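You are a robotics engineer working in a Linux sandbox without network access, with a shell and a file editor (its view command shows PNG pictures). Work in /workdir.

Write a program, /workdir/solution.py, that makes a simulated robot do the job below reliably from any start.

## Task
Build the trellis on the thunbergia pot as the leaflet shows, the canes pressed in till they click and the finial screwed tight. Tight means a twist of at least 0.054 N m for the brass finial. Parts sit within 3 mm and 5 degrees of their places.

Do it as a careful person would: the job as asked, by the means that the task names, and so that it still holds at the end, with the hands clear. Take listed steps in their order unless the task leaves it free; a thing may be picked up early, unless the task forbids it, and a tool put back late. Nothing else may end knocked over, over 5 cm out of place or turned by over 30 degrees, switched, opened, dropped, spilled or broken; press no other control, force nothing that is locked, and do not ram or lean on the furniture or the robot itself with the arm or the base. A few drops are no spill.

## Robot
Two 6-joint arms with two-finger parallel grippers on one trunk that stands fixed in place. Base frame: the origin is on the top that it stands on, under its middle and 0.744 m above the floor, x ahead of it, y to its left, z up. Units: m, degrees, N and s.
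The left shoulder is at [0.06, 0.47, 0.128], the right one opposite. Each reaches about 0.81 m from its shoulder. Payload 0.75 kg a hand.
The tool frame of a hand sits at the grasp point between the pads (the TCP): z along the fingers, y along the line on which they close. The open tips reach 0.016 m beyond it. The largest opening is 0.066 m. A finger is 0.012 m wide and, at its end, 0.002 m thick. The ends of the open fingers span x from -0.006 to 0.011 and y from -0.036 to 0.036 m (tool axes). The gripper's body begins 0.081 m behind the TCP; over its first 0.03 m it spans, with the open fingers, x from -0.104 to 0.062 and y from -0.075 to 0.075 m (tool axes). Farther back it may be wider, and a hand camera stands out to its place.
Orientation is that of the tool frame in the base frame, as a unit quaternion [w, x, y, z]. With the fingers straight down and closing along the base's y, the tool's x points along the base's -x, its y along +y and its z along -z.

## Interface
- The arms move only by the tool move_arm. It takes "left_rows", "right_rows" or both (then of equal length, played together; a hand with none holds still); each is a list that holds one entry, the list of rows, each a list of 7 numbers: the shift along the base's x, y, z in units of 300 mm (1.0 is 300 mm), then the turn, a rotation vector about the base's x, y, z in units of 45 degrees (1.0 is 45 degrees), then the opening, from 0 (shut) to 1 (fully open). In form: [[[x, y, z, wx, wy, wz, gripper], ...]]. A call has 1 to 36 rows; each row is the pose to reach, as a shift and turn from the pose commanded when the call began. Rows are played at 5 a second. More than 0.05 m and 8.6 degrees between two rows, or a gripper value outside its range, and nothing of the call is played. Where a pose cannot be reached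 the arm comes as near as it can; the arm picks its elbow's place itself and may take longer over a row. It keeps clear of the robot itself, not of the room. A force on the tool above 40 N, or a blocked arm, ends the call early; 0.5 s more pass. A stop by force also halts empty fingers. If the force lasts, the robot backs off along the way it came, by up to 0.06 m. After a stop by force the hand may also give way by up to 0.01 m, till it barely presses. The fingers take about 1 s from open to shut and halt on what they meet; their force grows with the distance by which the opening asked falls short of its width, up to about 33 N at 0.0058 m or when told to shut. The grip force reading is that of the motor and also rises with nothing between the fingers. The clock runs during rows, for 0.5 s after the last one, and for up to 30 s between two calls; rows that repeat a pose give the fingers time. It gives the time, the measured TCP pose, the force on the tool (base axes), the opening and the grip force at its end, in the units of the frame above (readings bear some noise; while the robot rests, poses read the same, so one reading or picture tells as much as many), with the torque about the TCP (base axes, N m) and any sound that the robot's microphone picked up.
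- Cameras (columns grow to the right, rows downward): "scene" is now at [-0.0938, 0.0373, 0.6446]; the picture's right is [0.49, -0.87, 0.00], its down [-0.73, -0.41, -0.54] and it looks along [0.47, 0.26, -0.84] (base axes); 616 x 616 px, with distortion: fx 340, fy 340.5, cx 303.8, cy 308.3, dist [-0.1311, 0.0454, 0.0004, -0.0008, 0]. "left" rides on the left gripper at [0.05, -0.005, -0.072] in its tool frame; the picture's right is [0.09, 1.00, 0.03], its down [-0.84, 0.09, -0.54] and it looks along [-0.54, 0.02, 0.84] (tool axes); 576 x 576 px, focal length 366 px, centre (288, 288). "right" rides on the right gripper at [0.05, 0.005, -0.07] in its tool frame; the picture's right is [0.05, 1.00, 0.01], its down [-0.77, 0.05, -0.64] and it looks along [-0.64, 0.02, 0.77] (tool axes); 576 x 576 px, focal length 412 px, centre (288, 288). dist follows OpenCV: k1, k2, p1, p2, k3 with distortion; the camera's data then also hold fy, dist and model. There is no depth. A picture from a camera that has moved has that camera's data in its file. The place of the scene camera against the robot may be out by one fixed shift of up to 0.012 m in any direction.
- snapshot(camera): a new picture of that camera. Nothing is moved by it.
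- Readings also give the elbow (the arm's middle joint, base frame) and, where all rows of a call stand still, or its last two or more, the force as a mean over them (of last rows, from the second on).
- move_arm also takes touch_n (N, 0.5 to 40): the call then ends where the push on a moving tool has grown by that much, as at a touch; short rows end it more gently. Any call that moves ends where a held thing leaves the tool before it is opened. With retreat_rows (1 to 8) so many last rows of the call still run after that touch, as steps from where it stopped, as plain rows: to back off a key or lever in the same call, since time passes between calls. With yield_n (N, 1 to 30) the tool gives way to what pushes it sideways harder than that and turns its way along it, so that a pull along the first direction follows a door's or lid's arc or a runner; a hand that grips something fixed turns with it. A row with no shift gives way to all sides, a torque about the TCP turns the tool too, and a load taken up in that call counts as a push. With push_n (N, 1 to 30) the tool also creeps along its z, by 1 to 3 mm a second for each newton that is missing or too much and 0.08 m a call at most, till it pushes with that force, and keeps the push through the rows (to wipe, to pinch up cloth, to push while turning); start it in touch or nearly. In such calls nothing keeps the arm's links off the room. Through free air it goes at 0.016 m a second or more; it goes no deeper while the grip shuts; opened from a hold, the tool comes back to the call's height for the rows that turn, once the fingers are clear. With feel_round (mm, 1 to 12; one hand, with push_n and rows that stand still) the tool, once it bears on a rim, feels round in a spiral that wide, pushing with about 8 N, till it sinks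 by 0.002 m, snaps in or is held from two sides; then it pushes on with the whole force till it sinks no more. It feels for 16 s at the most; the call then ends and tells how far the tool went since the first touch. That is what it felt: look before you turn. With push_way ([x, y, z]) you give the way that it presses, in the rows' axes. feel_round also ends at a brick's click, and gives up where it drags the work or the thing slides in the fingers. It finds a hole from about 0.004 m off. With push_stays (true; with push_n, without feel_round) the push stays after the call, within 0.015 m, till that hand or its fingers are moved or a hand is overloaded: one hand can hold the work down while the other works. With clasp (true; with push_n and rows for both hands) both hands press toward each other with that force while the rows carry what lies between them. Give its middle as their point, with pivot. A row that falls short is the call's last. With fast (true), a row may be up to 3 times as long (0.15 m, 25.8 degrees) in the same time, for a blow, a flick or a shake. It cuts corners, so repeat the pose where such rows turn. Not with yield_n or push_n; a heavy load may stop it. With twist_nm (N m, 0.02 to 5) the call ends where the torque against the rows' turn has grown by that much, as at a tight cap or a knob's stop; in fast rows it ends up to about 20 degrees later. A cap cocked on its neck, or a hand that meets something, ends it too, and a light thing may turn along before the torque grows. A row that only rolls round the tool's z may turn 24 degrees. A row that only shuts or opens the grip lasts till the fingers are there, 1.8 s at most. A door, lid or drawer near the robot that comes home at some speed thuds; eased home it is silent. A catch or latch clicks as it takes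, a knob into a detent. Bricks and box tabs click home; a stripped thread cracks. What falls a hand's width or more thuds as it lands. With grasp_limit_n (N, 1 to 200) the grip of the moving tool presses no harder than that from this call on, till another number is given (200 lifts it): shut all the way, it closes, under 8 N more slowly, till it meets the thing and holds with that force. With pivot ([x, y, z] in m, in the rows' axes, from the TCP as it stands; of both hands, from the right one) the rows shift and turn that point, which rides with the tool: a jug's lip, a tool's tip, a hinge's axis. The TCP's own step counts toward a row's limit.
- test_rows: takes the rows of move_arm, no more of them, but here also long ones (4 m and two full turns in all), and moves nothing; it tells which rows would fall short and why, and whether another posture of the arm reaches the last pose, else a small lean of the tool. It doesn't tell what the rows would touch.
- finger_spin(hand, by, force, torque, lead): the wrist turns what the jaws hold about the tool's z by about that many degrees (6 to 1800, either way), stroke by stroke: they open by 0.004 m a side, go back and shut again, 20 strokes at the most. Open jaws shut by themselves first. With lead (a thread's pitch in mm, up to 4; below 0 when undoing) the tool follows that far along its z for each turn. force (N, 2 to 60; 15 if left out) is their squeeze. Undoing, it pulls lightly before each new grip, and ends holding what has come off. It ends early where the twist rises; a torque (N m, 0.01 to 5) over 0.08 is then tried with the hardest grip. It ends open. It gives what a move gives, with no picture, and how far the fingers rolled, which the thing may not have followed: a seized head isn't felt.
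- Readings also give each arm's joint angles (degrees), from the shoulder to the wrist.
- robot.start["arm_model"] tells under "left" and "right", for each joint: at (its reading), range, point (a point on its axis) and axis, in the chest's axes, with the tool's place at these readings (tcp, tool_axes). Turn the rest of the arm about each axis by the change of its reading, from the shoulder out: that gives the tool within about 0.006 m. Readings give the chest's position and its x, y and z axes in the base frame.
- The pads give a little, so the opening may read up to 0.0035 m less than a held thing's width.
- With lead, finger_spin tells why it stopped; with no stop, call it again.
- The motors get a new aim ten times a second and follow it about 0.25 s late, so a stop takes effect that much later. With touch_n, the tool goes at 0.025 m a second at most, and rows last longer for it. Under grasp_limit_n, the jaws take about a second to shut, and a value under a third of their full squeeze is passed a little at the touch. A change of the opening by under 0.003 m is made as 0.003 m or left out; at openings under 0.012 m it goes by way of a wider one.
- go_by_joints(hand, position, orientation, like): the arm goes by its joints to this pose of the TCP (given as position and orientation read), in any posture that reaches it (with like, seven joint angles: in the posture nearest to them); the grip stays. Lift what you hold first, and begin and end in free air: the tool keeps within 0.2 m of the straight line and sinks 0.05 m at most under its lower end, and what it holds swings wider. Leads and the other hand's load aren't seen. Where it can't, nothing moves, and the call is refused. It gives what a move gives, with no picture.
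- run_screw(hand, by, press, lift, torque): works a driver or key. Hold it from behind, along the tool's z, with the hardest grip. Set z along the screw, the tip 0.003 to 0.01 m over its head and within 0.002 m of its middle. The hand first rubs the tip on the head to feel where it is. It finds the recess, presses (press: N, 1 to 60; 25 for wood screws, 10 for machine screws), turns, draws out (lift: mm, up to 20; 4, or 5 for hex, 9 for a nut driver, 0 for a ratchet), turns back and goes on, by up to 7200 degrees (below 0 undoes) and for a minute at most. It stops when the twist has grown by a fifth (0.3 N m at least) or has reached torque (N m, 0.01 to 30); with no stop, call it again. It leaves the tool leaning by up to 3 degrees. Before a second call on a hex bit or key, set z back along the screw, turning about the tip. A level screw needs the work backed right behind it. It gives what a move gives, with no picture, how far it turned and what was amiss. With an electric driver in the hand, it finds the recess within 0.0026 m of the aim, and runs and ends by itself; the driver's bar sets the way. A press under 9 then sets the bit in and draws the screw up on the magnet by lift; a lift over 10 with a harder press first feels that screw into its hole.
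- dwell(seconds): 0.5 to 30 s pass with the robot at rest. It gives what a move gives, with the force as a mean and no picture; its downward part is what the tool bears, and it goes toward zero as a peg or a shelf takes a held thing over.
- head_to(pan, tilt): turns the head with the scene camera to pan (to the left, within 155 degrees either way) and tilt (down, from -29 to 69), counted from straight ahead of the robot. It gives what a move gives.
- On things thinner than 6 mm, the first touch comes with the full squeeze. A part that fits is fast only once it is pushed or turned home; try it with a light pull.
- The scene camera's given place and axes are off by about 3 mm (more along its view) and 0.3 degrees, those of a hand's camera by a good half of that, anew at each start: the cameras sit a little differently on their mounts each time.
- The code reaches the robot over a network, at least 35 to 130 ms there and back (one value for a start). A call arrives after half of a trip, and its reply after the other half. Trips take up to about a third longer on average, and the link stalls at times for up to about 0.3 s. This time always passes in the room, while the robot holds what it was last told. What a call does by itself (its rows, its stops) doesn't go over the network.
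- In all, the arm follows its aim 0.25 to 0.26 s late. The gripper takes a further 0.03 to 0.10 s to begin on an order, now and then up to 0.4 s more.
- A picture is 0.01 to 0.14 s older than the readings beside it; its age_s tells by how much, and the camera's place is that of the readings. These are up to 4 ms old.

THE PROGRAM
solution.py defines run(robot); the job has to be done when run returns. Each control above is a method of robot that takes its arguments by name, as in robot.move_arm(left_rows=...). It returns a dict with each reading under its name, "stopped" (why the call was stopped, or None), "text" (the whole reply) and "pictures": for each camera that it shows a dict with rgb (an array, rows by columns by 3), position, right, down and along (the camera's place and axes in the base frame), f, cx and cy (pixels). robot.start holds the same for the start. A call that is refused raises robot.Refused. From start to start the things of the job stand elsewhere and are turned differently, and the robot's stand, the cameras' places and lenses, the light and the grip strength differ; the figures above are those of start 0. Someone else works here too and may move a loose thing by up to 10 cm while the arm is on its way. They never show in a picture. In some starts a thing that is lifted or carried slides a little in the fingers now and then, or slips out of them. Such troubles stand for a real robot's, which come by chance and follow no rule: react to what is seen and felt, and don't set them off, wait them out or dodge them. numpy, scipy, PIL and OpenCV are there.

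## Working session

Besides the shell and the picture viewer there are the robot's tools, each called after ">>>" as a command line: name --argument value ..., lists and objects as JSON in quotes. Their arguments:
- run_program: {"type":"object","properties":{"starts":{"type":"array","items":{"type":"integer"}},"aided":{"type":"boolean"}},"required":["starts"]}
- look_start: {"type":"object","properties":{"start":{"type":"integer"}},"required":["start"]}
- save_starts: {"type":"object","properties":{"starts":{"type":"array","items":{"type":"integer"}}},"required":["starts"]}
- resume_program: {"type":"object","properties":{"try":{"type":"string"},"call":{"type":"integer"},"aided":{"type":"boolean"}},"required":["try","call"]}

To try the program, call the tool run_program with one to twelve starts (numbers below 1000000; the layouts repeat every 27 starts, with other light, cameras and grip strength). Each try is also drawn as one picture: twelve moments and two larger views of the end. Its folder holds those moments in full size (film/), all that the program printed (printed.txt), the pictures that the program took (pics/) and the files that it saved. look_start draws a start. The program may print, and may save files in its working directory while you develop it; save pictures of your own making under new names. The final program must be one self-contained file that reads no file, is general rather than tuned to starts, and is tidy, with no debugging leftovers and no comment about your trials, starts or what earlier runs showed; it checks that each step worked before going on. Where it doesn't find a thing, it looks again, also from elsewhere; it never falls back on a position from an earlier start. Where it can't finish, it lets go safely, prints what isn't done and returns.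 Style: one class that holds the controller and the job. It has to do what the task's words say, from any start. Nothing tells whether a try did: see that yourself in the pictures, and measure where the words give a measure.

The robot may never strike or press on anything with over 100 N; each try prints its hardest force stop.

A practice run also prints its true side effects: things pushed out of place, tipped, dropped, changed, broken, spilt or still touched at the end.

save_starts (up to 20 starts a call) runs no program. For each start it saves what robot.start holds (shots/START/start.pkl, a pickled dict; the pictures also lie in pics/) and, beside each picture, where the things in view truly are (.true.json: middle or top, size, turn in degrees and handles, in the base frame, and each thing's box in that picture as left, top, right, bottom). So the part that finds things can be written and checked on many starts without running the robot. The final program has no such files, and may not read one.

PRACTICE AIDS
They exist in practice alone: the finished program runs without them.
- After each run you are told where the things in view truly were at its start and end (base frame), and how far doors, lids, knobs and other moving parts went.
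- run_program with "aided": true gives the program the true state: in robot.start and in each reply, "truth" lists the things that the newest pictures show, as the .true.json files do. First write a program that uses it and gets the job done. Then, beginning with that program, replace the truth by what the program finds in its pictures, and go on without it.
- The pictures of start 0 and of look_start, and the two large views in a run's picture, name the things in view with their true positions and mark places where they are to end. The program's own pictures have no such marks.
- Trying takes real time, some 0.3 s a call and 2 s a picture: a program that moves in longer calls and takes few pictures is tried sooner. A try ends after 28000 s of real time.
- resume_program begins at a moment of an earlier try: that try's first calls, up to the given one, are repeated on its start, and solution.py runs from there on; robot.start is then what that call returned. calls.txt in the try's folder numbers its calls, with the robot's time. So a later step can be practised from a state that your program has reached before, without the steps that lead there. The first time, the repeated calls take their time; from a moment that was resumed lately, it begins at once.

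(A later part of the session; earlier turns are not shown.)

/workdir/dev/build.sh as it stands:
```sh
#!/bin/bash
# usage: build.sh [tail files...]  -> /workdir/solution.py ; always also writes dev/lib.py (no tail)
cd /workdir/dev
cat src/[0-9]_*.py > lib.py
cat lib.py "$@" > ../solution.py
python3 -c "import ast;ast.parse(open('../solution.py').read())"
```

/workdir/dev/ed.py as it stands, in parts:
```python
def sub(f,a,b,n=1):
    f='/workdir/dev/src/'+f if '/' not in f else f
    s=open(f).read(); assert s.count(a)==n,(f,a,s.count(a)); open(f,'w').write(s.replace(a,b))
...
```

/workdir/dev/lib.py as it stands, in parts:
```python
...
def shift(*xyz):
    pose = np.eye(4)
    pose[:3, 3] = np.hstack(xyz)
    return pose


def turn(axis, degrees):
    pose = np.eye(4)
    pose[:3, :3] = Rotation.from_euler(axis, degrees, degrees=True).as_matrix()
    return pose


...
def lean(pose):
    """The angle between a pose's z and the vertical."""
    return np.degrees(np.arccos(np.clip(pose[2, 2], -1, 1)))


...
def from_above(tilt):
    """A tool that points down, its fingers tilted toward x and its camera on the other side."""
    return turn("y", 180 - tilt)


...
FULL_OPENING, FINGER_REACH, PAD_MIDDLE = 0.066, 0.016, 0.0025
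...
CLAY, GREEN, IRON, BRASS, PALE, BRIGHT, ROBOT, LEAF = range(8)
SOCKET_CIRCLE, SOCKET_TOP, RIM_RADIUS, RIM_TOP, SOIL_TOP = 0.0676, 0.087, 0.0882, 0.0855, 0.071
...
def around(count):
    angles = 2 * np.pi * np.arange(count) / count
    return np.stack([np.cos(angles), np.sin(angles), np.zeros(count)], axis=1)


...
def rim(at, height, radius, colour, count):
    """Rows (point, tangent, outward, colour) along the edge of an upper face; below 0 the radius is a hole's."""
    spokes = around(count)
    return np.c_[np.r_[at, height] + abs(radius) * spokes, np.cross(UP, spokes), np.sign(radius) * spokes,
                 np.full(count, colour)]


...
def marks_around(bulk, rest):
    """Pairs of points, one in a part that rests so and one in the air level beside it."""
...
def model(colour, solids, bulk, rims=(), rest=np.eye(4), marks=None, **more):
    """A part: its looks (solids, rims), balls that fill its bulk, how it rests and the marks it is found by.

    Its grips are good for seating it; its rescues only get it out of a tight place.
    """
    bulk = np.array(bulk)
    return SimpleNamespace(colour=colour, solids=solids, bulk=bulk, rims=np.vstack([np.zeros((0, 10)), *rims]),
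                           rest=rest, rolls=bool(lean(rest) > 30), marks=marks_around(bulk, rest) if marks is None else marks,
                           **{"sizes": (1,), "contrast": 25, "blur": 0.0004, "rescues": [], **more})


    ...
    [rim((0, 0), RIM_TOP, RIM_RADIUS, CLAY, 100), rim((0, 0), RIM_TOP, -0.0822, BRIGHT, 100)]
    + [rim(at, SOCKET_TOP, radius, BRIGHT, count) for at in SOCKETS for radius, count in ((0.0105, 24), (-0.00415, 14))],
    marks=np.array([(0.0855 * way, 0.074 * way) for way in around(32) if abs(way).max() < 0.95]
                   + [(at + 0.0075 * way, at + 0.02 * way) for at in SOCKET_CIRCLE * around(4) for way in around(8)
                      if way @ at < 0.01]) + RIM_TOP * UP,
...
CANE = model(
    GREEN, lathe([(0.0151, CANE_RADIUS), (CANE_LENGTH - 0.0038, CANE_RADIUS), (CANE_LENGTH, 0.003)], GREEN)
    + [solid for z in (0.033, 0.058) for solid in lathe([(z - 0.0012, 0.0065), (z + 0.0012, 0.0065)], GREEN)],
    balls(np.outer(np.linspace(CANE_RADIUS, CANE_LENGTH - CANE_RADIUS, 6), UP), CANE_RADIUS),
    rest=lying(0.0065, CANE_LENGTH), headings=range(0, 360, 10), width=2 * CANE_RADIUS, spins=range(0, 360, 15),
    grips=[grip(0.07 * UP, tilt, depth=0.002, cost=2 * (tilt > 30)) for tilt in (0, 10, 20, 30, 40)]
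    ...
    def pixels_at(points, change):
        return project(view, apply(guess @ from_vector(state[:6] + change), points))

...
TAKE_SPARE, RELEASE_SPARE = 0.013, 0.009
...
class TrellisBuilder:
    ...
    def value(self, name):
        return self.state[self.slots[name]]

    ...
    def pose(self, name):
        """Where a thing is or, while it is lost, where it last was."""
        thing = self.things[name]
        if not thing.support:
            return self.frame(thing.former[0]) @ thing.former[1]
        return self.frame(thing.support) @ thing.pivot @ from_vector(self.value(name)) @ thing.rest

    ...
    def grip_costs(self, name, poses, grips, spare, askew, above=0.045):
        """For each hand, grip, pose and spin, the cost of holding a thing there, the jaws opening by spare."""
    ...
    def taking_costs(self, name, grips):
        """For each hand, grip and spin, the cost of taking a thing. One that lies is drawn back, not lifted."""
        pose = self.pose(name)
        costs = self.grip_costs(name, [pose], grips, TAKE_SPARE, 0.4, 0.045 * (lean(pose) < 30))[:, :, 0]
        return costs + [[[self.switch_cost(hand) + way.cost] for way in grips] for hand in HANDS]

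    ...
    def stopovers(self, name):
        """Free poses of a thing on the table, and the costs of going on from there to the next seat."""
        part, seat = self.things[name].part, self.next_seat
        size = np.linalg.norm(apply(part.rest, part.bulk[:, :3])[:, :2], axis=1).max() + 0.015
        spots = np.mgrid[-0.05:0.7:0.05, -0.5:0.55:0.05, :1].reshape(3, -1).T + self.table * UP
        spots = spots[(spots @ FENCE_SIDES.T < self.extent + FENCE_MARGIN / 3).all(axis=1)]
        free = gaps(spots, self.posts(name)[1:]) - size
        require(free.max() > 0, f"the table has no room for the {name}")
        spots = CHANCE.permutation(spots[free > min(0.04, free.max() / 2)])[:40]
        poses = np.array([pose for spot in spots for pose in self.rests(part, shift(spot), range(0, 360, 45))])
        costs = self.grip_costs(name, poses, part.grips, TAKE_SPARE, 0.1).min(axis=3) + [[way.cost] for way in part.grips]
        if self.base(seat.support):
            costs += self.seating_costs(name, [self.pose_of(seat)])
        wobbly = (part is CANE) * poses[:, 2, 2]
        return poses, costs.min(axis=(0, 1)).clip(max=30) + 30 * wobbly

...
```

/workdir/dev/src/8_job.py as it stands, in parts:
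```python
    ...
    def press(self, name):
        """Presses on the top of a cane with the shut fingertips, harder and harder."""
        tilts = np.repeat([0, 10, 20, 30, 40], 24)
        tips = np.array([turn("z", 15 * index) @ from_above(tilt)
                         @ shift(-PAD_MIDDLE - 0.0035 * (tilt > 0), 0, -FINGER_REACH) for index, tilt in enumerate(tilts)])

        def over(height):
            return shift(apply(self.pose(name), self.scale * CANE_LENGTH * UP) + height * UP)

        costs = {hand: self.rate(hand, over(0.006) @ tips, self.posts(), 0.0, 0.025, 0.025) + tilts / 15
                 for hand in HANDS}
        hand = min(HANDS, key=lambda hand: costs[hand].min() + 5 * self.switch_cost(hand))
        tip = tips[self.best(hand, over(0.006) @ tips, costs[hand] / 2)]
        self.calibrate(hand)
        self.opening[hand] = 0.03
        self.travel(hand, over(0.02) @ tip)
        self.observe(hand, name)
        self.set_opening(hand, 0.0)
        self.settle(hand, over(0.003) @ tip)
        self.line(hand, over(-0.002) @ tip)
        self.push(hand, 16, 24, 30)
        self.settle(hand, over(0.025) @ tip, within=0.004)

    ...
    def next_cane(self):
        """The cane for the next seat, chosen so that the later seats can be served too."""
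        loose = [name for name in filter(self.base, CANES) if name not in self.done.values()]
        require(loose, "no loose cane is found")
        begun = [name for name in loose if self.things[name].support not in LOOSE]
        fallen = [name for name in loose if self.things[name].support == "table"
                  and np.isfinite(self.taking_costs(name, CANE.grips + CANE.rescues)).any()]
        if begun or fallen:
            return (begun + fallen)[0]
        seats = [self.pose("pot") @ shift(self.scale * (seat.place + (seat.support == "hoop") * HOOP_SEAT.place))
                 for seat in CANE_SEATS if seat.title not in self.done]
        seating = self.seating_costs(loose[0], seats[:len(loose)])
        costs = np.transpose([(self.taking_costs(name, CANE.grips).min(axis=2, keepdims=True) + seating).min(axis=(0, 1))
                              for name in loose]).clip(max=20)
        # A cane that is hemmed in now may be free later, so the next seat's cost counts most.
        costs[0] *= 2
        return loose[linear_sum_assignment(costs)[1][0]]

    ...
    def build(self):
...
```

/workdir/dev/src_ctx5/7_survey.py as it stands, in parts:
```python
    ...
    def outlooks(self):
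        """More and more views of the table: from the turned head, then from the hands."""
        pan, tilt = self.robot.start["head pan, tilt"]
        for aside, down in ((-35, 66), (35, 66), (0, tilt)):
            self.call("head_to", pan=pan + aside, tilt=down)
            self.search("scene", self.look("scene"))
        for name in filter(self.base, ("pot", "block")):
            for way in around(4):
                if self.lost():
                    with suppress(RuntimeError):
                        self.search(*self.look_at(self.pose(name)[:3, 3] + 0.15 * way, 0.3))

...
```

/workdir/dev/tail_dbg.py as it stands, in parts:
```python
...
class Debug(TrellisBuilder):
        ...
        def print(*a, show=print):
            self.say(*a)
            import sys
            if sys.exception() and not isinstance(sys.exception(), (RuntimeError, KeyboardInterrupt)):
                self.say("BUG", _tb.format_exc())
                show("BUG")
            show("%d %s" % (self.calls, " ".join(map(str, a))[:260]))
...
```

```bash
cd /workdir/dev && cat src/4_vision.py src/5_estimate.py
```

```text
# ---------------------------------------------------------------- pictures

def make_view(picture):
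    """A picture as a camera model and one image per colour that is bright where that colour is."""
    rgb = cv2.GaussianBlur(picture["rgb"].astype(np.float32), (0, 0), 0.8)
    light = rgb.mean(axis=2)
    grey = rgb[(np.ptp(rgb, axis=2) < 0.3 * light) & (light > np.percentile(light, 55)) & (rgb.max(axis=2) < 250)]
    if len(grey) > 5000:
        white = np.median(grey, axis=0)
        rgb = rgb * (white.mean() / white)
    red, green, blue = np.moveaxis(rgb, 2, 0)
    light = rgb.mean(axis=2)
    colours = np.stack([red - (green + blue) / 2, green - red, -light - 1.5 * np.ptp(rgb, axis=2),
                        10 * ((red + green) / 2 - blue) / np.sqrt(2 * light + 20), blue, 2 * light])
    u, _, vt = np.linalg.svd(np.array([picture["right"], picture["down"], picture["along"]]).T)
    pose = shift(picture["position"])
    pose[:3, :3] = u @ vt
    leafy = cv2.resize(cv2.erode(colours[GREEN], np.ones((5, 5))), None, fx=2, fy=2) > 8
    return SimpleNamespace(rgb=rgb, colours=colours, leafy=leafy, pose=pose,
                           focal=np.array([picture["f"], picture.get("fy", picture["f"])]),
                           centre=np.array([picture["cx"], picture["cy"]]),
                           distortion=np.array(picture.get("dist", np.zeros(5)), float))


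def project(view, points):
    """Pixels of points that are given in the camera's frame."""
    xy = (points[..., :2] / points[..., 2:].clip(0.005)).clip(-3, 3)
    if view.distortion.any():
        k1, k2, p1, p2, k3 = view.distortion[:5]
        x, y = xy[..., 0], xy[..., 1]
        r2 = x * x + y * y
        radial = 1 + r2.clip(max=2) * (k1 + r2.clip(max=2) * (k2 + r2.clip(max=2) * k3))
        xy = np.stack([x * radial + 2 * p1 * x * y + p2 * (r2 + 2 * x * x),
                       y * radial + 2 * p2 * x * y + p1 * (r2 + 2 * y * y)], axis=-1)
    return xy * view.focal + view.centre


def in_picture(view, pixels, border=3):
    return ((pixels >= border) & (pixels < np.array(view.rgb.shape[1::-1]) - border)).all(axis=-1)


def outline(view, part, pose, screens, border=3):
    """The edges that a part shows among other solids (camera frame): points, normals and colours."""
    solids = placed(part.solids, pose) + screens
    depths = np.array([np.linalg.norm(corners.mean(axis=0)) for corners, _ in solids] + [np.inf])
    kinds = np.array([GREEN if colour == LEAF else colour for _, colour in solids] + [-1])
    height, width = view.rgb.shape[:2]
    front = np.full((2 * height, 2 * width), len(solids), np.uint8)
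    gap, rows = (2.0 if view.distortion.any() else 4.0), [np.zeros((0, 7))]
    for index in np.argsort(-depths[:-1]):
        corners, colour = solids[index]
        if corners[:, 2].max() < 0.02:
            continue
        pixels = project(view, corners)
        hull = cv2.convexHull(pixels.astype(np.float32), returnPoints=False).ravel()
        behind = front.copy() if colour == LEAF else None
        cv2.fillConvexPoly(front, np.int32(32 * pixels[hull]), int(index), shift=4)
        if colour == LEAF:
            front = np.where(view.leafy, front, behind)
        if index < len(part.solids):
            ahead = np.roll(hull, -1)
            sides = pixels[ahead] - pixels[hull]
            lengths = np.linalg.norm(sides, axis=1) + 1e-9
            ends = np.cumsum(lengths)
            marks = np.arange(gap / 2, ends[-1], gap)
            side = np.searchsorted(ends, marks)
            left = ((ends[side] - marks) / lengths[side])[:, None]
            rows.append(np.c_[corners[hull[side]] * left + corners[ahead[side]] * (1 - left),
                              sides[side, ::-1] * [1, -1] / lengths[side, None],
                              np.full(len(side), colour), np.ones(len(side))])
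    rims = part.rims[inverse(pose)[2, 3] > part.rims[:, 2]]
    if len(rims):
        pixels, along, outward = (project(view, apply(pose, rims[:, :3] + step))
                                  for step in (0, 1e-4 * rims[:, 3:6], 1e-4 * rims[:, 6:9]))
        normals = (along - pixels)[:, ::-1] * [1, -1]
        normals *= (np.sign((normals * (outward - pixels)).sum(axis=1))
                    / (np.linalg.norm(normals, axis=1) + 1e-12))[:, None]
        # Where the wall under an edge shows, only the light tells the two apart.
        points = apply(pose, rims[:, :3])
        walled = ((rims[:, 6:9] @ pose[:3, :3].T) * points).sum(axis=1) < 0
        distinct = np.linalg.norm(pixels - np.roll(pixels, 1, axis=0), axis=1) > 0.7
        rows.append(np.c_[points, normals, np.where(walled, BRIGHT, rims[:, 9]), np.zeros(len(points))][distinct])
    rows = np.vstack(rows)
    points, normals, colours, silhouette = rows[:, :3], rows[:, 3:5], rows[:, 5].astype(int), rows[:, 6] > 0
    pixels = project(view, points)
    seen = in_picture(view, pixels, border) & (points[:, 2] > 0.02)
    for step in (0.3 * gap, 0.75 * gap):
        x, y = np.rint(2 * (pixels + step * normals)).astype(int).T
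        other = front[y.clip(0, 2 * height - 1), x.clip(0, 2 * width - 1)]
        seen &= depths[other] > np.linalg.norm(points, axis=1) - 0.018
        seen &= ~silhouette | ((kinds[other] != colours) & (kinds[other] != ROBOT))
    return apply(inverse(pose), points[seen]), normals[seen], colours[seen]


def find_edges(view, pixels, normals, colours, reach):
    """Where each colour falls off along its normal, within reach pixels, and whether it does at all."""
    steps = np.arange(-reach - 1, reach + 1.01, 0.5)
    line = pixels[:, None] + steps[:, None] * normals[:, None]
    values = map_coordinates(view.colours, [np.repeat(colours[:, None], len(steps), 1), line[..., 1], line[..., 0]],
                             order=1, mode="nearest")
    fall = values[:, :-2] - values[:, 2:]
    if not view.distortion.any():
        # From close by, the rims of glossy parts mirror their surroundings, so any change of colour counts.
        rgb = cv2.remap(view.rgb, line.astype(np.float32), None, cv2.INTER_LINEAR)
        fall = (fall.clip(0) + np.linalg.norm(rgb[:, :-2] - rgb[:, 2:], axis=2)) / 2
    before, here, after, steps = fall[:, :-2], fall[:, 1:-1], fall[:, 2:], steps[2:-2]
    merit = np.sqrt(here.clip(0)) * np.exp(-0.5 * (steps / reach)**2) * (here >= before) * (here > after) * (here > 3)
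    best = np.arange(len(pixels)), merit.argmax(axis=1)
    offsets = steps[best[1]] + 0.25 * (before - after)[best] / (before - 2 * here + after)[best].clip(max=-1e-6)
    return pixels + offsets.clip(-reach, reach)[:, None] * normals, merit[best] > 0


def hunt(view, edges, guess, start, doubt, reach):
    """The change of a guessed pose that lays edges best on the picture's, by a random search from coarse to fine."""
    points, normals, colours = (column[::1 + len(column) // 130] for column in edges)
    changes, root = np.array([start]), np.linalg.cholesky(doubt)
    slopes = np.zeros((*view.colours.shape, 2), np.float32)
    for width in np.geomspace(1, 4 / reach, 2 + int(np.log2(reach / 4))):
        blur = np.clip(reach * width / 10, 1.2, 6)
        for colour in np.unique(colours):
            smooth = cv2.GaussianBlur(view.colours[colour], (0, 0), blur) * blur / 48
            slopes[colour, 1:-1, 1:-1] = np.dstack([cv2.Sobel(smooth, -1, 1, 0), cv2.Sobel(smooth, -1, 0, 1)])[1:-1, 1:-1]
        offspring = np.repeat(changes, int(500 + 30 * reach * width) // len(changes), axis=0)
        changes = np.vstack([changes, offspring + width * CHANCE.normal(size=offspring.shape) @ root.T])
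        half = Rotation.from_rotvec(changes[:, 3:] / 2).inv().as_matrix()
        pixels = project(view, apply(guess, (points @ half + changes[:, None, :3]) @ half))
        x, y = np.moveaxis(np.rint(pixels).astype(int).clip(0, slopes.shape[1] - 1), 2, 0)
        merit = np.tanh(-np.einsum("spa,pa->sp", slopes[colours, y, x], normals)).mean(axis=1)
        changes = changes[np.argsort(((changes @ inverse(root).T)**2).sum(axis=1) / 300 - merit)[:25]]
    return changes[0]


def fit(view, part, guess, doubt, screens, start):
    """Fits a part's outline near a guessed pose in the camera's frame, whose covariance is doubt.

    It begins off the guess by start. Gives the pose, the share of the outline that was found and the fit's normal equations.
    """
    prior = np.diag(np.full(7, 1 / 0.4**2))
    prior[:6, :6] = inverse(doubt)
    state = np.r_[start, 0.0]
    result = SimpleNamespace(pose=guess, share=0.0, count=0, surprise=0.0, merit=0.0)

    def pixels_at(points, change):
        return project(view, apply(guess @ from_vector(state[:6] + change), points))

    slope = jacobian(lambda change: pixels_at(part.bulk[:, :3], change), 6)[1]
    reach = min(110, 3 * np.sqrt(np.median(np.einsum("pai,ij,paj->pa", slope, doubt, slope).max(axis=1))))
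    reaches = (4, 3, 2, 2) if view.distortion.any() else (9, 6, 4, 2.5, 2)
    if reach > reaches[0]:
        edges = outline(view, part, guess @ from_vector(start), screens, -reach / 4)
        if len(edges[0]) < 10:
            return result
        state[:6] = hunt(view, edges, guess, start, doubt, reach)
    for reach in reaches:
        points, normals, colours = outline(view, part, guess @ from_vector(state), screens)
        if len(points) < 10:
            return result
        goal, found = find_edges(view, pixels_at(points, 0), normals, colours, reach)
        for _ in range(2):
            # The seventh unknown is by how many pixels blur and shadow swell the outline.
            miss, slope = jacobian(lambda change: ((pixels_at(points, change[:6]) - goal) * normals).sum(axis=1)
                                   + state[6] + change[6], 7)
            weighted = slope.T * found / (1 + (2.5 * miss / reach)**2)**2 * min(2.5, 150 / len(points))
            state -= np.linalg.solve(weighted @ slope + prior, weighted @ miss + prior @ state)
    pose = guess @ from_vector(state)
    miss, slope = jacobian(lambda change: ((project(view, apply(pose @ from_vector(change), points)) - goal)
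                                           * normals).sum(axis=1) + state[6] + change[6], 7)
    good = found & (abs(miss) < np.maximum(1.0, part.blur * view.focal[0] / apply(pose, points)[:, 2]))
    weighted = slope.T * found / (1 + (miss / 0.8)**2)**2 * min(2.5, 150 / len(points))
    hessian, gradient = weighted @ slope, weighted @ miss
    swell = hessian[:6, 6] / (hessian[6, 6] + prior[6, 6])
    surprise = state[:6] @ prior[:6, :6] @ state[:6]
    return SimpleNamespace(pose=pose, share=good.mean(), count=good.sum(), pixels=pixels_at(points, 0), good=good,
                           surprise=surprise, merit=good.sum() / (len(good) + 3) - (surprise / 60)**2,
                           hessian=hessian[:6, :6] - np.outer(swell, hessian[6, :6]),
                           gradient=gradient[:6] - swell * (gradient[6] + prior[6, 6] * state[6]))


def scan(view, camera, part, floor, screens):
    """The likeliest poses of a part on a floor (a pose that also scales it), as (merit, pose).

    The picture, less the screens, is laid on level planes, where the part's marks are tried at each place.
    """
    cell, image = 0.003, view.colours[part.colour].clip(0 if part.colour == GREEN else -np.inf) / part.contrast
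    for corners, _ in screens:
        if corners[:, 2].min() > 0.02:
            cv2.fillConvexPoly(image, cv2.convexHull(np.int32(project(view, corners))), np.nan)
    grid = np.moveaxis(np.mgrid[-0.3:1.05:cell, -0.6:0.75:cell, :1], 0, -1)[:, :, 0]
    ground, planes = apply(inverse(camera), grid), {}

    def sample(point):
        height = round(point[2] / cell)
        if height not in planes:
            points = ground + height * cell * camera[2, :3]
            pixels = np.where(points[..., 2:] > 0.02, project(view, points), -9).astype(np.float32)
            planes[height] = cv2.remap(image, pixels, None, cv2.INTER_LINEAR, borderValue=np.nan)
        return np.roll(planes[height], -np.rint(point[:2] / cell).astype(int), axis=(0, 1))

    tries = [(angle, size) for angle in part.headings for size in part.sizes]
    best, which = np.zeros(grid.shape[:2], np.float32), np.zeros(grid.shape[:2], int)
    for index, (angle, size) in enumerate(tries):
        merit = sum(cv2.patchNaNs((sample(inside) - sample(outside)).clip(-1, 1), 0)
                    for inside, outside in apply(floor @ turn("z", angle), size * part.marks)) / len(part.marks)
        best, which = np.maximum(best, merit), np.where(merit > best, index, which)
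    peaks = np.argwhere((best == cv2.dilate(best, np.ones((15, 15)))) & (best > 0.4))
    return [(best[x, y], shift(grid[x, y] + floor[:3, 3]) @ turn("z", tries[which[x, y]][0]))
            for x, y in sorted(peaks, key=lambda peak: -best[tuple(peak)])[:6]]


# ---------------------------------------------------------------- the controller

def spread(shifts, turns):
    """Standard deviations of a pose, from millimetres and degrees."""
    return np.r_[np.broadcast_to(shifts, 3) / 1000, np.radians(np.broadcast_to(turns, 3))]


ARM_DOUBT = np.r_[np.radians([2.0] * 6), 0.03, 0.05, 0.1]
WANDER, FLEX, SLIDE = spread(0.6, 0.2), spread(1.5, 0.7), spread([3, 0.3, 4], [1, 7, 1])
SLACK, SAG = np.radians([0.12, 0.9, 0.38, 0.11, 0.15, 0.14]), np.r_[np.zeros(6), 0.068, 0, 0]
ON_TABLE, IN_BLOCK = spread([7, 7, 0.3], [0.2, 0.2, 10]), spread([2, 2, 0.5], [1, 1, 0.1])
TUMBLED = spread([7, 7, 8], [10, 10, 10])
NUDGE, PERCHED, ASKEW = spread([2, 2, 0], [0, 0, 2]), spread([1, 1, 3], [2, 2, 1]), spread(6, 5)
STIFFNESS, TOUCH = 1800, 8
TAKE_SPARE, RELEASE_SPARE = 0.013, 0.009
FENCE_SIDES, FENCE_MARGIN = around(36), 0.18
LOOSE, ATTEMPTS = ("table", "block"), 10


class TrellisBuilder:
    """Does the job. Whatever doesn't go as planned raises a RuntimeError, on which its step is tried anew."""

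    def __init__(self, robot):
        self.robot, self.read = robot, robot.start
        self.opening = dict.fromkeys(HANDS, FULL_OPENING)
        self.slack, self.way = dict.fromkeys(HANDS, SLACK), dict.fromkeys(HANDS, np.zeros(6))
        views = {hand: make_view(robot.start["pictures"][hand]) for hand in HANDS}
        self.mount = {hand: inverse(self.read_tool(hand)) @ view.pose for hand, view in views.items()}
        self.field = {hand: view.centre[1] / view.focal[1] for hand, view in views.items()}
        self.things = {name: SimpleNamespace(part=KIT.get(name, CANE), support=None, former=("table", shift(-UP)))
                       for name in [*KIT, *CANES]}
        self.extent = (np.array([*SHOULDER.values()]) @ FENCE_SIDES.T).max(axis=0)
        self.calibrated, self.working, self.aim, self.failed_aims, self.doubted = set(), None, None, [], None
        self.done, self.clicked, self.mirages = {}, False, []
        self.slots, self.state, self.covariance = {}, np.zeros(0), np.zeros((0, 0))
        self.renew("scale", [0.05], 0.97)
        self.renew("table", [0.006], -0.005)
        self.renew("scene camera", spread(7, 0.4))
        for hand in HANDS:
            self.doubt_arm(hand)

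    # One Kalman filter holds the errors of arms and cameras and the pose of every part.

    def renew(self, name, deviations, value=0.0):
        """Starts an estimate afresh."""
        if name not in self.slots:
            self.slots[name] = len(self.state) + np.arange(len(deviations))
            self.state = np.pad(self.state, (0, len(deviations)))
            self.covariance = np.pad(self.covariance, (0, len(deviations)))
        self.fade(name, deviations, 0.0)
        self.state[self.slots[name]] = value

    def doubt_arm(self, hand):
        self.renew(hand + " joints", ARM_DOUBT)
        self.renew(hand + " camera", spread(2, 0.3))
        self.renew(hand + " wander", WANDER)

    def fade(self, name, deviations, kept):
        slot = self.slots[name]
        self.state[slot] *= kept
        self.covariance[slot] *= kept
        self.covariance[:, slot] *= kept
        self.loosen(name, np.sqrt(1 - kept**2) * np.array(deviations))

    def loosen(self, name, deviations):
        self.covariance[self.slots[name], self.slots[name]] += np.square(deviations)

    def value(self, name):
        return self.state[self.slots[name]]

    @property
    def scale(self):
        return self.value("scale")[0]

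    @property
    def table(self):
        return self.value("table")[0]

    def read_tool(self, hand):
        pose = shift(self.read[hand + "_position"])
        pose[:3, :3] = Rotation.from_quat(np.roll(self.read[hand + "_orientation"], -1)).as_matrix()
        return pose

    def joints(self, hand):
        return backward(hand, self.read_tool(hand))[0]

    def tools_at(self, hand, joints):
        """Where the tool truly is at rows of read joint angles."""
        true = joints + joint_errors(joints, self.value(hand + " joints"))
        return forward(hand, true)[0] @ from_vector(self.value(hand + " wander"))

    def joints_for(self, hand, tools):
        """Rows of read joint angles that truly bring the tool to these poses."""
        joints = true = backward(hand, tools @ inverse(from_vector(self.value(hand + " wander"))))
        for _ in range(2):
            joints = true - joint_errors(joints, self.value(hand + " joints"))
        return np.where(true[:, 2:3] < np.radians(16), -np.pi, joints)

    def tool(self, hand):
        return self.tools_at(hand, self.joints(hand))[0]

    def tool_in(self, hand, view):
        """Where the tool was when its camera took a view."""
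        return self.tools_at(hand, backward(hand, view.pose @ inverse(self.mount[hand])))[0]

    def camera(self, name, view):
        error = from_vector(self.value(name + " camera"))
        if name == "scene":
            return shift(error[:3, 3]) @ view.pose @ shift(-error[:3, 3]) @ error
        return self.tool_in(name, view) @ self.mount[name] @ error

    def frame(self, support):
        if support == "table":
            return shift(0, 0, self.table)
        return self.tool(support) if support in HANDS else self.pose(support)

    def pose(self, name):
        """Where a thing is or, while it is lost, where it last was."""
        thing = self.things[name]
        if not thing.support:
            return self.frame(thing.former[0]) @ thing.former[1]
        return self.frame(thing.support) @ thing.pivot @ from_vector(self.value(name)) @ thing.rest

    def put(self, name, support, pose, deviations):
        """Notes that a thing rests on the table, on another thing or in a hand."""
        thing, local = self.things[name], inverse(self.frame(support)) @ pose
        middle = apply(local, thing.part.bulk[:, :3].mean(axis=0) * (lean(local) > 30))
        thing.support, thing.pivot = support, shift((PAD_MIDDLE, 0, 0.007) if support in HANDS else middle)
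        thing.rest = inverse(thing.pivot) @ local
        self.renew(name, deviations)

    def lose(self, name):
        for other, thing in self.things.items():
            if thing.support in HANDS and other == name:
                thing.support, thing.former = None, ("table", shift(self.pose(other)[:2, 3], -1))
            elif thing.support and other == name or thing.support == name == "block":
                place = inverse(self.frame(thing.support)) @ self.pose(other)
                thing.support, thing.former = None, (thing.support, place)

    def base(self, name):
        """The table or the hand that bears a thing in the end; None while the thing is lost."""
        return self.base(self.things[name].support) if name in self.things else name

    def held(self, hand):
        return next((name for name, thing in self.things.items() if thing.support == hand), None)

    def middle(self, name):
        return apply(self.sized(self.pose(name)), self.things[name].part.bulk[:, :3].mean(axis=0))

    def sized(self, pose):
        """A pose that also scales a model to the kit's size."""
        return pose @ np.diag([self.scale] * 3 + [1])

    def seen_from(self, camera, view, name):
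        """A thing's pose in the camera's frame, in a world shrunk so that the kit has its nominal size."""
        pose = inverse(self.camera(camera, view)) @ self.pose(name)
        pose[:3, 3] /= self.scale
        return pose

    def linearised(self, camera, view, name, origin):
        """How a thing's pose in the camera differs from origin, and how that changes with the state."""
        names, link = ["scale", "table"], name
        while link in self.things:
            names, link = names + [link], self.things[link].support
        names += [slot for slot in self.slots if slot.split()[0] in (camera, link) and slot != "table"]
        used, state = np.concatenate([self.slots[slot] for slot in names]), self.state

        def difference(change):
            self.state = state.copy()
            self.state[used] += change
            return to_vector(inverse(origin) @ self.seen_from(camera, view, name))

        slope = np.zeros((6, len(state)))
        miss, slope[:, used] = jacobian(difference, len(used))
        self.state = state
        return miss, slope

    def screens(self, camera, view, *without):
        """The known solids, in the frame that seen_from uses. The plant is among them even without the pot."""
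        solids = [] if camera == "scene" else placed(
            [(corners, ROBOT) for corners in finger_hulls(self.read[camera + "_opening"])],
            self.tool_in(camera, view))
        for name in filter(self.base, self.things):
            own = [] if name in without else self.things[name].part.solids or POT_BODY
            solids += placed(own + PLANT * (name == "pot"), self.sized(self.pose(name)))
        return placed(solids, inverse(self.sized(self.camera(camera, view))))

    def match(self, camera, view, name, tries=1, part=None):
        """The best of some fits of a thing's outline, which begin at its estimate and at random poses near it."""
        guess = self.seen_from(camera, view, name)
        slope = self.linearised(camera, view, name, guess)[1]
        doubt = slope @ self.covariance @ slope.T + np.diag(spread(0.3, 0.2)**2)
        part, beneath = part or self.things[name].part, ["pot"] * int(self.middle(name)[2] > self.table + 0.06)
        screens, fits = self.screens(camera, view, name, "block", "leaflet", *beneath), []
        if part is CANE and self.things[name].support != "block" and not self.sits(name, self.next_seat, 0.008, 0.008):
            part = BARE_CANE
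        for start in [np.zeros(6), *CHANCE.multivariate_normal(np.zeros(6), doubt / 2, tries - 1)]:
            fits.append(fit(view, part, guess, doubt, screens, start))
            if fits[-1].merit > 0.9:
                break
        return max(fits, key=lambda found: found.merit)

    def measure(self, camera, view, name):
        """Looks for a thing where it should be, with more and more leeway; if it is there, all estimates learn."""
        support, firm, options = self.things[name].support, self.covariance, []
        leeways = {name: SLIDE if support in HANDS else NUDGE if support in LOOSE else PERCHED / 2}
        if camera not in (support, "scene"):
            leeways[camera + " wander"] = FLEX
        for level, tries, enough in ((0, 1, 0.9), (1, 2, 0.86), (2, 6, 0.0)):
            self.covariance = firm.copy()
            for slot, leeway in leeways.items():
                self.loosen(slot, leeway * np.repeat([level, level**2], 3))
            found = self.match(camera, view, name, tries)
            options.append((found.merit - level * (0.02 + 2 / (1 + found.count)), found, self.covariance))
            if found.merit > enough:
                break
        merit, found, covariance = max(options, key=lambda option: option[0])
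        self.covariance = covariance if merit > 0.6 else firm
        if merit > 0.6:
            self.learn(camera, view, name, found)
        return merit > 0.6

    def learn(self, camera, view, name, found):
        before = self.state
        for _ in range(2):
            miss, slope = self.linearised(camera, view, name, found.pose)
            doubt = slope @ self.covariance @ slope.T + np.diag(spread(0.15, 0.1)**2)
            gain = self.covariance @ slope.T @ inverse(np.eye(6) + found.hessian @ doubt)
            self.state = before - gain @ (found.hessian @ (miss + slope @ (before - self.state)) + found.gradient)
        self.covariance = self.covariance - gain @ found.hessian @ slope @ self.covariance
        self.covariance = (self.covariance + self.covariance.T) / 2

    def look(self, camera):
        return make_view(self.robot.snapshot(camera=camera)["pictures"][camera])

    def observe(self, hand, *names):
        """Measures what a hand holds and these things, of which the last must be in its place."""
        view, held = self.look(hand), self.held(hand)
        require(not held or self.measure(hand, view, held), f"the {held} doesn't show in the {hand} hand")
        if not [self.measure(hand, view, name) for name in names][-1]:
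            self.doubted = names[-1]
            raise RuntimeError(f"the {names[-1]} doesn't show where it was")
```

```bash
cd /workdir/dev && cat src/7_survey.py; cat resume.py | head -30; wc -l tail_dbg.py
```

```text
    # Finding things

    def find(self, camera, view, name, guesses):
        """Notes a thing where its outline fits best, if it fits at all; guesses are (support, poses, deviations)."""
        thing, merit, best = self.things[name], 0.65, None
        for support, poses, deviations in guesses:
            for pose in poses:
                self.put(name, support, pose, deviations)
                found = self.match(camera, view, name, 1 if support in LOOSE else 8)
                if found.merit > merit and not self.mistaken(camera, view, name, found):
                    merit, best = found.merit, (found, support, pose, deviations)
                thing.support = None
            if merit > 0.75:
                break
        if best:
            self.put(name, *best[1:])
            # A place on the table was guessed from this same picture, so the guess itself tells nothing.
            self.loosen(name, (thing.support == "table") * spread([50, 50, 0], 0))
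            self.learn(camera, view, name, best[0])
            if best[0].pose[2, 3] < 0.4 or not thing.part.rolls or thing.support == "block":
                self.extent = np.maximum(self.extent, FENCE_SIDES @ self.middle(name))
        return bool(best)

    def mistaken(self, camera, view, name, found):
        """Whether a fit rests on a mere scrap of outline, on a part that looks alike or on another cane."""
        return (camera in HANDS and found.count < 22
                or name in TWINS and self.match(camera, view, name, 1, TWINS[name]).merit > found.merit
                or name in CANES and self.occupied(self.sized(self.camera(camera, view)) @ found.pose, name))

    def occupied(self, pose, name):
        """Whether a cane other than this one is known to have this pose, either way round."""
        return any(np.linalg.norm(self.middle(other) - apply(pose, CANE_LENGTH / 2 * UP)) < 0.02
                   for other in filter(self.base, CANES) if other != name)

    def sightings(self, camera, view, part, floor="table"):
        """The likeliest places of a part on the table, the block or the pot's soil, as (merit, pose)."""
        height, size = FLOORS[floor]
        level = self.sized(shift((self.table + self.scale * height) * UP))
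        return [(merit, pose) for merit, pose
                in scan(view, self.camera(camera, view), part, level, self.screens(camera, view, floor))
                if (abs(inverse(self.frame(floor)) @ pose)[:2, 3] < size).all()
                and all(kind is not part or np.hypot(*pose[:2, 3] - place) > 0.025 for kind, place in self.mirages)]

    def search(self, camera, view):
        """Looks in one picture for everything that is lost."""
        for name in self.lost():
            if name == "leaflet":
                for merit, pose in self.sightings(camera, view, LEAFLET)[:1]:
                    if merit > 0.78:
                        self.put(name, "table", pose, np.zeros(6))
            else:
                self.find(camera, view, name, self.guesses(camera, view, name))

    def guesses(self, camera, view, name):
        """Where a lost thing may be, the likeliest first."""
        part = self.things[name].part
        for seat in SEATS:
            # From afar, leaves can pass for a cane in its seat.
            due = seat is self.next_seat and camera in HANDS or part is not CANE
            if due and seat.part is part and self.base(seat.support):
                yield seat.support, [self.pose_of(seat)], ASKEW
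        if part is CANE and self.base("block"):
            for hole in map(shift, apply(self.sized(self.pose("block")), BLOCK_HOLES)):
                if not self.occupied(hole, name):
                    yield "block", [hole], IN_BLOCK
        for _, pose in self.sightings(camera, view, part):
            angles = (0, -20, 20, 160, 180, 200) if part.rolls else (0, -5, 5)
            if part is POT:
                angles = heading(self.pose("pot")[:3, 0]) - heading(pose[:3, 0]) + np.arange(-40, 45, 10)
            yield "table", self.rests(part, pose, angles), ON_TABLE
        for floor in filter(self.base, FLOORS) if part.rolls else ():
            if floor != "pot" or camera in HANDS:
                for _, pose in self.sightings(camera, view, part, floor):
                    yield "table", self.rests(part, pose, range(0, 360, 30)), TUMBLED

    def rests(self, part, place, angles):
        """The poses in which a part may rest at a place: turned by these angles or, if it can lie, upright."""
        rest = self.sized(np.eye(4)) @ part.rest @ inverse(self.sized(np.eye(4)))
        return [place @ turn("z", angle) @ rest for angle in angles] + [place] * part.rolls

    def face(self, point, distance, slant=0):
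        """Turns the camera of the free hand that gets there best on a point; gives that hand."""
        options = {hand: self.viewpoints(hand, point, distance, slant) for hand in HANDS if not self.held(hand)}
        hand = min(options, key=lambda hand: options[hand][1].min() + self.switch_cost(hand))
        tool = options[hand][0][self.best(hand, *options[hand])]
        self.calibrate(hand)
        self.opening[hand] = FULL_OPENING
        self.travel(hand, tool)
        return hand

    def outlooks(self):
        """More and more views of the table: from the turned head, then from the hands."""
        pan, tilt = self.robot.start["head pan, tilt"]
        for aside, down in ((-35, 66), (35, 66), (0, tilt)):
            self.call("head_to", pan=pan + aside, tilt=down)
            self.search("scene", self.look("scene"))
        points = [self.pose_of(self.next_seat)[:3, 3]] if self.base(self.next_seat.support) else []
        points += [self.pose(name)[:3, 3] + 0.15 * way for name in filter(self.base, ("pot", "block")) for way in around(4)]
        for point in points:
            if self.lost() and self.base("pot"):
                with suppress(RuntimeError):
                    hand = self.face(point, 0.27)
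                    self.search(hand, self.look(hand))

    def lost(self):
        return [name for name, thing in self.things.items() if not thing.support]

    def survey(self):
        """Takes both arms out of the way, checks where the loose things are and finds the lost ones."""
        for hand in sorted(HANDS, key=lambda hand: hand != self.working):
            self.park(hand)
        view = self.look("scene")
        for name, thing in self.things.items():
            if self.base(name) == "table" and name != "leaflet" and not (name in CANES and name in self.done.values()):
                self.loosen(name, NUDGE * (thing.support in LOOSE))
                if name == self.doubted and name in (*CANES, "pot") or not self.measure("scene", view, name):
                    # The pot's round rim hides a turn, which the parts on it show.
                    if thing.support in STACK:
                        self.lose("pot")
                    self.lose(name)
        self.doubted = None
        self.search("scene", view)
        if self.lost():
            self.outlooks()
        if self.lost():
            self.mirages.clear()

    def calibrate(self, hand):
        """Looks at the pot with the wrist rolled three ways, which tells the errors of this arm and its camera."""
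        if hand in self.calibrated:
            return
        require(self.base("pot"), "the pot isn't found")
        self.doubt_arm(hand)
        self.opening[hand], rolls, views = FULL_OPENING, [np.inf], []
        for distance in (0.27, 0.23, 0.21):
            tools, costs = self.viewpoints(hand, apply(self.pose("pot"), SOCKET_TOP * self.scale * UP), distance)
            fresh = abs(self.joints_for(hand, tools)[:, 5:] - rolls).min(axis=1).clip(max=1.1)
            self.travel(hand, tools[self.best(hand, tools, costs - 4 * fresh)])
            rolls.append(self.joints(hand)[5])
            views.append(self.look(hand))
        # Had the pot been moved meanwhile, that would pass for an error of the arm.
        self.park(hand)
        self.observe("scene", "pot")
        for view in views:
            require(self.measure(hand, view, "pot"), f"the pot doesn't show to the {hand} hand")
            self.renew(hand + " wander", WANDER)
        self.calibrated.add(hand)

    def inspect(self, name):
        """Tells from close by how a thing that can roll rests and, where it may be propped up, how it slopes."""
        part, middle = self.things[name].part, self.middle(name)
        floor = middle[2] - part.rest[2, 3] if lean(self.pose(name)) > 30 else self.pose(name)[2, 3]
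        flat = part is FINIAL and floor < self.table + 0.01
        poses = self.rests(part, shift(middle[:2], self.table if flat else floor), range(0, 360, 30))
        hand = self.face(middle, 0.2)
        if not self.find(hand, self.look(hand), name, [("table", poses, ON_TABLE if flat else TUMBLED)]):
            self.mirages.append((part, middle[:2]))
            raise RuntimeError(f"the {name} doesn't show where it was")
        if not flat:
            self.observe(self.face(self.middle(name), 0.15, 45), name)

"""resume.py RUN:K ... -> writes res_tail.py (states at pictures K) and prints the call numbers"""
import sys,pickle,glob,base64,zlib
out=[]
for a in sys.argv[1:]:
    r,k=a.split(':'); r=r.split('_'); run=glob.glob('/workdir/runs/%03d_*%s'%(int(r[0]),'start'+r[1] if r[1:] else ''))[0]; e=pickle.load(open(run+'/log.pkl','rb'))[int(k)-1]
    out.append(([*e[3]['left_position'],*e[3]['right_position'],e[3]['time']/3000],base64.b64encode(zlib.compress(pickle.dumps((e[5],e[3])))).decode()))
    print(run.split('/')[-1],'call',pickle.loads(e[5])['calls'],'time',e[3]['time'])
open('res_tail.py','w').write('\n\nRESUME = %r\n'%out)
195 tail_dbg.py
```

```bash
cd /workdir/dev && cp -r src src_ctx11 && ./build.sh && awk 'length>120 {print FILENAME": "FNR": "length}' src/*.py; python3 - <<'E'
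import ast,re
s=open('/workdir/dev/lib.py').read(); t=ast.parse(s)
names=set()
for n in ast.walk(t):
    if isinstance(n,ast.FunctionDef): names.add(n.name)
for n in t.body:
    if isinstance(n,ast.Assign):
        for x in ast.walk(n.targets[0]):
            if isinstance(x,ast.Name): names.add(x.id)
    if isinstance(n,(ast.Import,ast.ImportFrom)):
        for a in n.names: names.add(a.asname or a.name)
for n in ast.walk(t):
    if isinstance(n,ast.Attribute) and isinstance(n.value,ast.Name) and n.value.id=='self' and isinstance(n.ctx,ast.Store): names.add(n.attr)
print([n for n in sorted(names) if len(re.findall(r'\b'+n+r'\b',s))<2])
for k in ('share','surprise','pixels=','\.good','\.count'): print(k,len(re.findall(k,s)))
E
python3 -m pyflakes lib.py 2>&1 | head; grep -n "share\|surprise\|\.pixels\|\.good" tail_dbg.py mock.py | cut -c1-170; grep -n "share\|surprise" lib.py | cut -c1-150
```

```text
src/3_parts.py: 104: 126
src/3_parts.py: 115: 121
src/4_vision.py: 122: 122
src/4_vision.py: 136: 125
src/6_control.py: 269: 122
src/7_survey.py: 98: 124
src/8_job.py: 167: 123
src/8_job.py: 204: 121
['__init__']
share 7
surprise 5
pixels= 1
\.good 0
\.count 3
python3.13: No module named pyflakes
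tail_dbg.py:93:            for px, gd in zip(f.pixels, f.good):
tail_dbg.py:104:        self.say("  v%03d" % getattr(view, "number", 0), camera, name, "ok" if ok else "FAIL", "share %s n %d surprise %.0f" % ("/".join("%.2f" % x.merit 
524:    It begins off the guess by start. Gives the pose, the share of the outline that was found and the fit's normal equations.
529:    result = SimpleNamespace(pose=guess, share=0.0, count=0, surprise=0.0, merit=0.0)
560:    surprise = state[:6] @ prior[:6, :6] @ state[:6]
561:    return SimpleNamespace(pose=pose, share=good.mean(), count=good.sum(), pixels=pixels_at(points, 0), good=good,
562:                           surprise=surprise, merit=good.sum() / (len(good) + 3) - (surprise / 60)**2,
894:        shares = np.linspace(0, 1, 2 + int(np.linalg.norm(change[:3]) / step))[1:]
895:        joints = self.joints_for(hand, np.array([start @ from_vector(share * change) for share in shares]))<stdin>:15: SyntaxWarning: invalid escape sequence '\.'
<stdin>:15: SyntaxWarning: invalid escape sequence '\.'
```

```bash
cd /workdir/dev && python3 - <<'E'
from ed import *
sub('3_parts.py','''    bulk = np.array(bulk)
    return SimpleNamespace(colour=colour, solids=solids, bulk=bulk, rims=np.vstack([np.zeros((0, 10)), *rims]),
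                           rest=rest, rolls=bool(lean(rest) > 30), marks=marks_around(bulk, rest) if marks is None else marks,
''','''    bulk = np.array(bulk)
    marks = marks_around(bulk, rest) if marks is None else marks
    return SimpleNamespace(colour=colour, solids=solids, bulk=bulk, rims=np.vstack([np.zeros((0, 10)), *rims]),
                           rest=rest, rolls=bool(lean(rest) > 30), marks=marks,
''')
sub('3_parts.py','''    + [rim(at, SOCKET_TOP, radius, BRIGHT, count) for at in SOCKETS for radius, count in ((0.0105, 24), (-0.00415, 14))],
''','''    + [rim(at, SOCKET_TOP, radius, BRIGHT, count)
       for at in SOCKETS for radius, count in ((0.0105, 24), (-0.00415, 14))],
''')
sub('4_vision.py','''            slopes[colour, 1:-1, 1:-1] = np.dstack([cv2.Sobel(smooth, -1, 1, 0), cv2.Sobel(smooth, -1, 0, 1)])[1:-1, 1:-1]
''','''            slope = np.dstack([cv2.Sobel(smooth, -1, 1, 0), cv2.Sobel(smooth, -1, 0, 1)])
            slopes[colour, 1:-1, 1:-1] = slope[1:-1, 1:-1]
''')
sub('4_vision.py','''    It begins off the guess by start. Gives the pose, the share of the outline that was found and the fit's normal equations.
''','''    It begins off the guess by start. Gives the pose, the count of edge points that were found, a merit of up to 1
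    and the fit's normal equations.
''')
sub('4_vision.py','SimpleNamespace(pose=guess, share=0.0, count=0, surprise=0.0, merit=0.0)','SimpleNamespace(pose=guess, count=0, merit=0.0)')
sub('4_vision.py','''    return SimpleNamespace(pose=pose, share=good.mean(), count=good.sum(), pixels=pixels_at(points, 0), good=good,
                           surprise=surprise, merit=good.sum() / (len(good) + 3) - (surprise / 60)**2,
''','''    return SimpleNamespace(pose=pose, count=good.sum(), merit=good.sum() / (len(good) + 3) - (surprise / 60)**2,
''')
sub('6_control.py','''        costs = self.grip_costs(name, poses, part.grips, TAKE_SPARE, 0.1).min(axis=3) + [[way.cost] for way in part.grips]
''','''        costs = self.grip_costs(name, poses, part.grips, TAKE_SPARE, 0.1).min(axis=3)
        costs += [[way.cost] for way in part.grips]
''')
sub('7_survey.py','''        points += [self.pose(name)[:3, 3] + 0.15 * way for name in filter(self.base, ("pot", "block")) for way in around(4)]
''','''        for name in filter(self.base, ("pot", "block")):
            points += list(self.pose(name)[:3, 3] + 0.15 * around(4))
''')
sub('8_job.py','''        tips = np.array([turn("z", 15 * index) @ from_above(tilt)
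                         @ shift(-PAD_MIDDLE - 0.0035 * (tilt > 0), 0, -FINGER_REACH) for index, tilt in enumerate(tilts)])
''','''        tips = np.array([turn("z", 15 * index) @ from_above(tilt)
                         @ shift(-PAD_MIDDLE - 0.0035 * (tilt > 0), 0, -FINGER_REACH)
                         for index, tilt in enumerate(tilts)])
''')
sub('8_job.py','''        costs = np.transpose([(self.taking_costs(name, CANE.grips).min(axis=2, keepdims=True) + seating).min(axis=(0, 1))
                              for name in loose]).clip(max=20)
''','''        taking = [self.taking_costs(name, CANE.grips).min(axis=2, keepdims=True) for name in loose]
        costs = (taking + seating).min(axis=(1, 2)).T.clip(max=20)
''')
E
cat > build.sh <<'E'
#!/bin/bash
# usage: build.sh [tail files...]  -> /workdir/solution.py ; always also writes dev/lib.py (no tail, but with the fit's debug fields)
cd /workdir/dev
cat src/[0-9]_*.py > clean.py
sed -e 's/SimpleNamespace(pose=guess, count=0,/SimpleNamespace(pose=guess, share=0.0, surprise=0.0, count=0,/' -e 's/SimpleNamespace(pose=pose, count=good.sum(),/SimpleNamespace(pose=pose, share=good.mean(), surprise=surprise, pixels=pixels_at(points, 0), good=good, count=good.sum(),/' clean.py > lib.py
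if [ $# = 0 ]; then cp clean.py ../solution.py; else cat lib.py "$@" > ../solution.py; fi
python3 -c "import ast;ast.parse(open('../solution.py').read())"
E
./build.sh tail_dbg.py; diff clean.py lib.py | wc -l; awk 'length>120' clean.py; python3 resume.py 40_108:87; cat exp17.py; sed -n 150,195p tail_dbg.py | cut -c1-200
```

```text
8
040_start108 call 347 time 671.2


def experiment(b):
    seat = b.next_seat
    for _ in range(6):
        try:
            b.recover()
            b.fill(b.next_seat)
            if seat.title in b.done:
                print("filled with", b.done[seat.title], "lost", b.lost())
                break
        except RuntimeError as e:
            print("Setback", e)

    def stroke(self, hand, arc, most):
        c = inverse(arc[0])[:3, 3]; p = apply(self.tool(hand), c)
        t = super().stroke(hand, arc, most)
        self.say("  STROKE most %.0f" % (most * 100), "of", len(arc) - 1, ":", *np.round(np.array(t) * 100).astype(int), "strayed", ((apply(self.tool(hand), c) - p) * 1e3).round(1))
        return t

    def recover(self):
        self.say("RECOVER")
        super().recover()

    def fill(self, seat):
        self.say("STEP", seat.title)
        return super().fill(seat)

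    def travel(self, hand, goal):
        self.say("  travel", hand, (goal[:3, 3] * 1e3).round(), "tilt %.0f" % (180 - lean(goal)), "q", np.degrees(self.joints_for(hand, goal)[0]).round())
        super().travel(hand, goal)

    def set_opening(self, hand, opening, *a, **k):
        super().set_opening(hand, opening, *a, **k)
        self.say("  opening %.1f -> %.1f" % (opening * 1e3, self.read[hand + "_opening"] * 1e3), self.read[hand + "_gripper_force"])

    def offset(self, name, seat):
        o = super().offset(name, seat)
        if o[0] < 0.03:
            self.say("  offset", name, "%.1f %.1f %.1f" % (o[0] * 1e3, o[1] * 1e3, o[2]))
        return o

    def finish(self):
        self.say("scale %.4f table %.1f" % (self.scale, self.table * 1e3))
        for h in HANDS:
            self.say(h, "joints", np.degrees(self.value(h + " joints")), "camera", self.value(h + " camera") * MM, "slack", np.degrees(self.slack[h]))
        open("trace.txt", "w").write("\n".join(self.lines) + "\n")
        _pk.dump(self.moves, open("moves.pkl", "wb"))
        _pk.dump(self.log, open("log.pkl", "wb"))


def run(robot):
    b = Debug(robot)
    try:
        experiment(b) if "experiment" in globals() else b.build()
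    except BaseException:
        b.say(_tb.format_exc())
        print(_tb.format_exc()[-23:-1])
    b.finish()
```

```bash
cd /workdir/dev && ./build.sh tail_dbg.py res_tail.py exp17.py && (OMP_NUM_THREADS=1 nohup python3 mock.py "range(0,27)" > mk0.txt 2>&1 &) ; echo ok
```

```text
ok
```

>>> resume_program --try "040_start108" --call 347 --aided true

```text
start 108: the program ran to its end; ended at 1281 s after 359 calls; force stops 0; side effects: none; picture: runs/041_start108/film.png
truly, at the start (base frame, m): thunbergia pot middle [0.242, 0.285, 0.088], turned -156.0 degrees; trellis hoop middle [0.448, 0.457, 0.012], turned -132.0 degrees; trellis crown middle [0.608, 0.329, 0.028], turned 143.0 degrees; trellis cane middle [0.125, 0.148, 0.045], turned 84.0 degrees; trellis cane middle [0.16, 0.1, 0.045], turned -147.0 degrees; trellis cane middle [0.194, 0.052, 0.045], turned 93.0 degrees; trellis cane middle [0.229, 0.005, 0.045], turned 106.0 degrees; trellis cane middle [0.078, 0.113, 0.045], turned -50.0 degrees; trellis cane middle [0.112, 0.065, 0.045], turned -164.0 degrees; trellis cane middle [0.147, 0.018, 0.045], turned 132.0 degrees; trellis cane middle [0.181, -0.03, 0.045], turned 164.0 degrees; brass finial middle [0.075, 0.318, 0.008], turned 59.0 degrees; cane block middle [0.153, 0.059, 0.007], turned -144.0 degrees
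truly, at the end (base frame, m): thunbergia pot middle [0.239, 0.291, 0.088], turned -169.0 degrees; trellis hoop middle [0.239, 0.291, 0.157], turned -170.0 degrees; trellis crown middle [0.239, 0.291, 0.263], turned 100.0 degrees; trellis cane middle [0.184, 0.329, 0.2], turned 135.0 degrees; trellis cane middle [0.277, 0.345, 0.2], turned -81.0 degrees; trellis cane middle [0.201, 0.236, 0.11], turned 73.0 degrees; trellis cane middle [0.201, 0.236, 0.2], turned -10.0 degrees; trellis cane middle [0.184, 0.328, 0.11], turned -93.0 degrees; trellis cane middle [0.294, 0.253, 0.11], turned 113.0 degrees; trellis cane middle [0.293, 0.253, 0.2], turned -174.0 degrees; brass finial middle [0.239, 0.291, 0.304], turned -155.0 degrees; cane block middle [0.152, 0.064, 0.007], turned -144.0 degrees
706 filled with finial lost []
```

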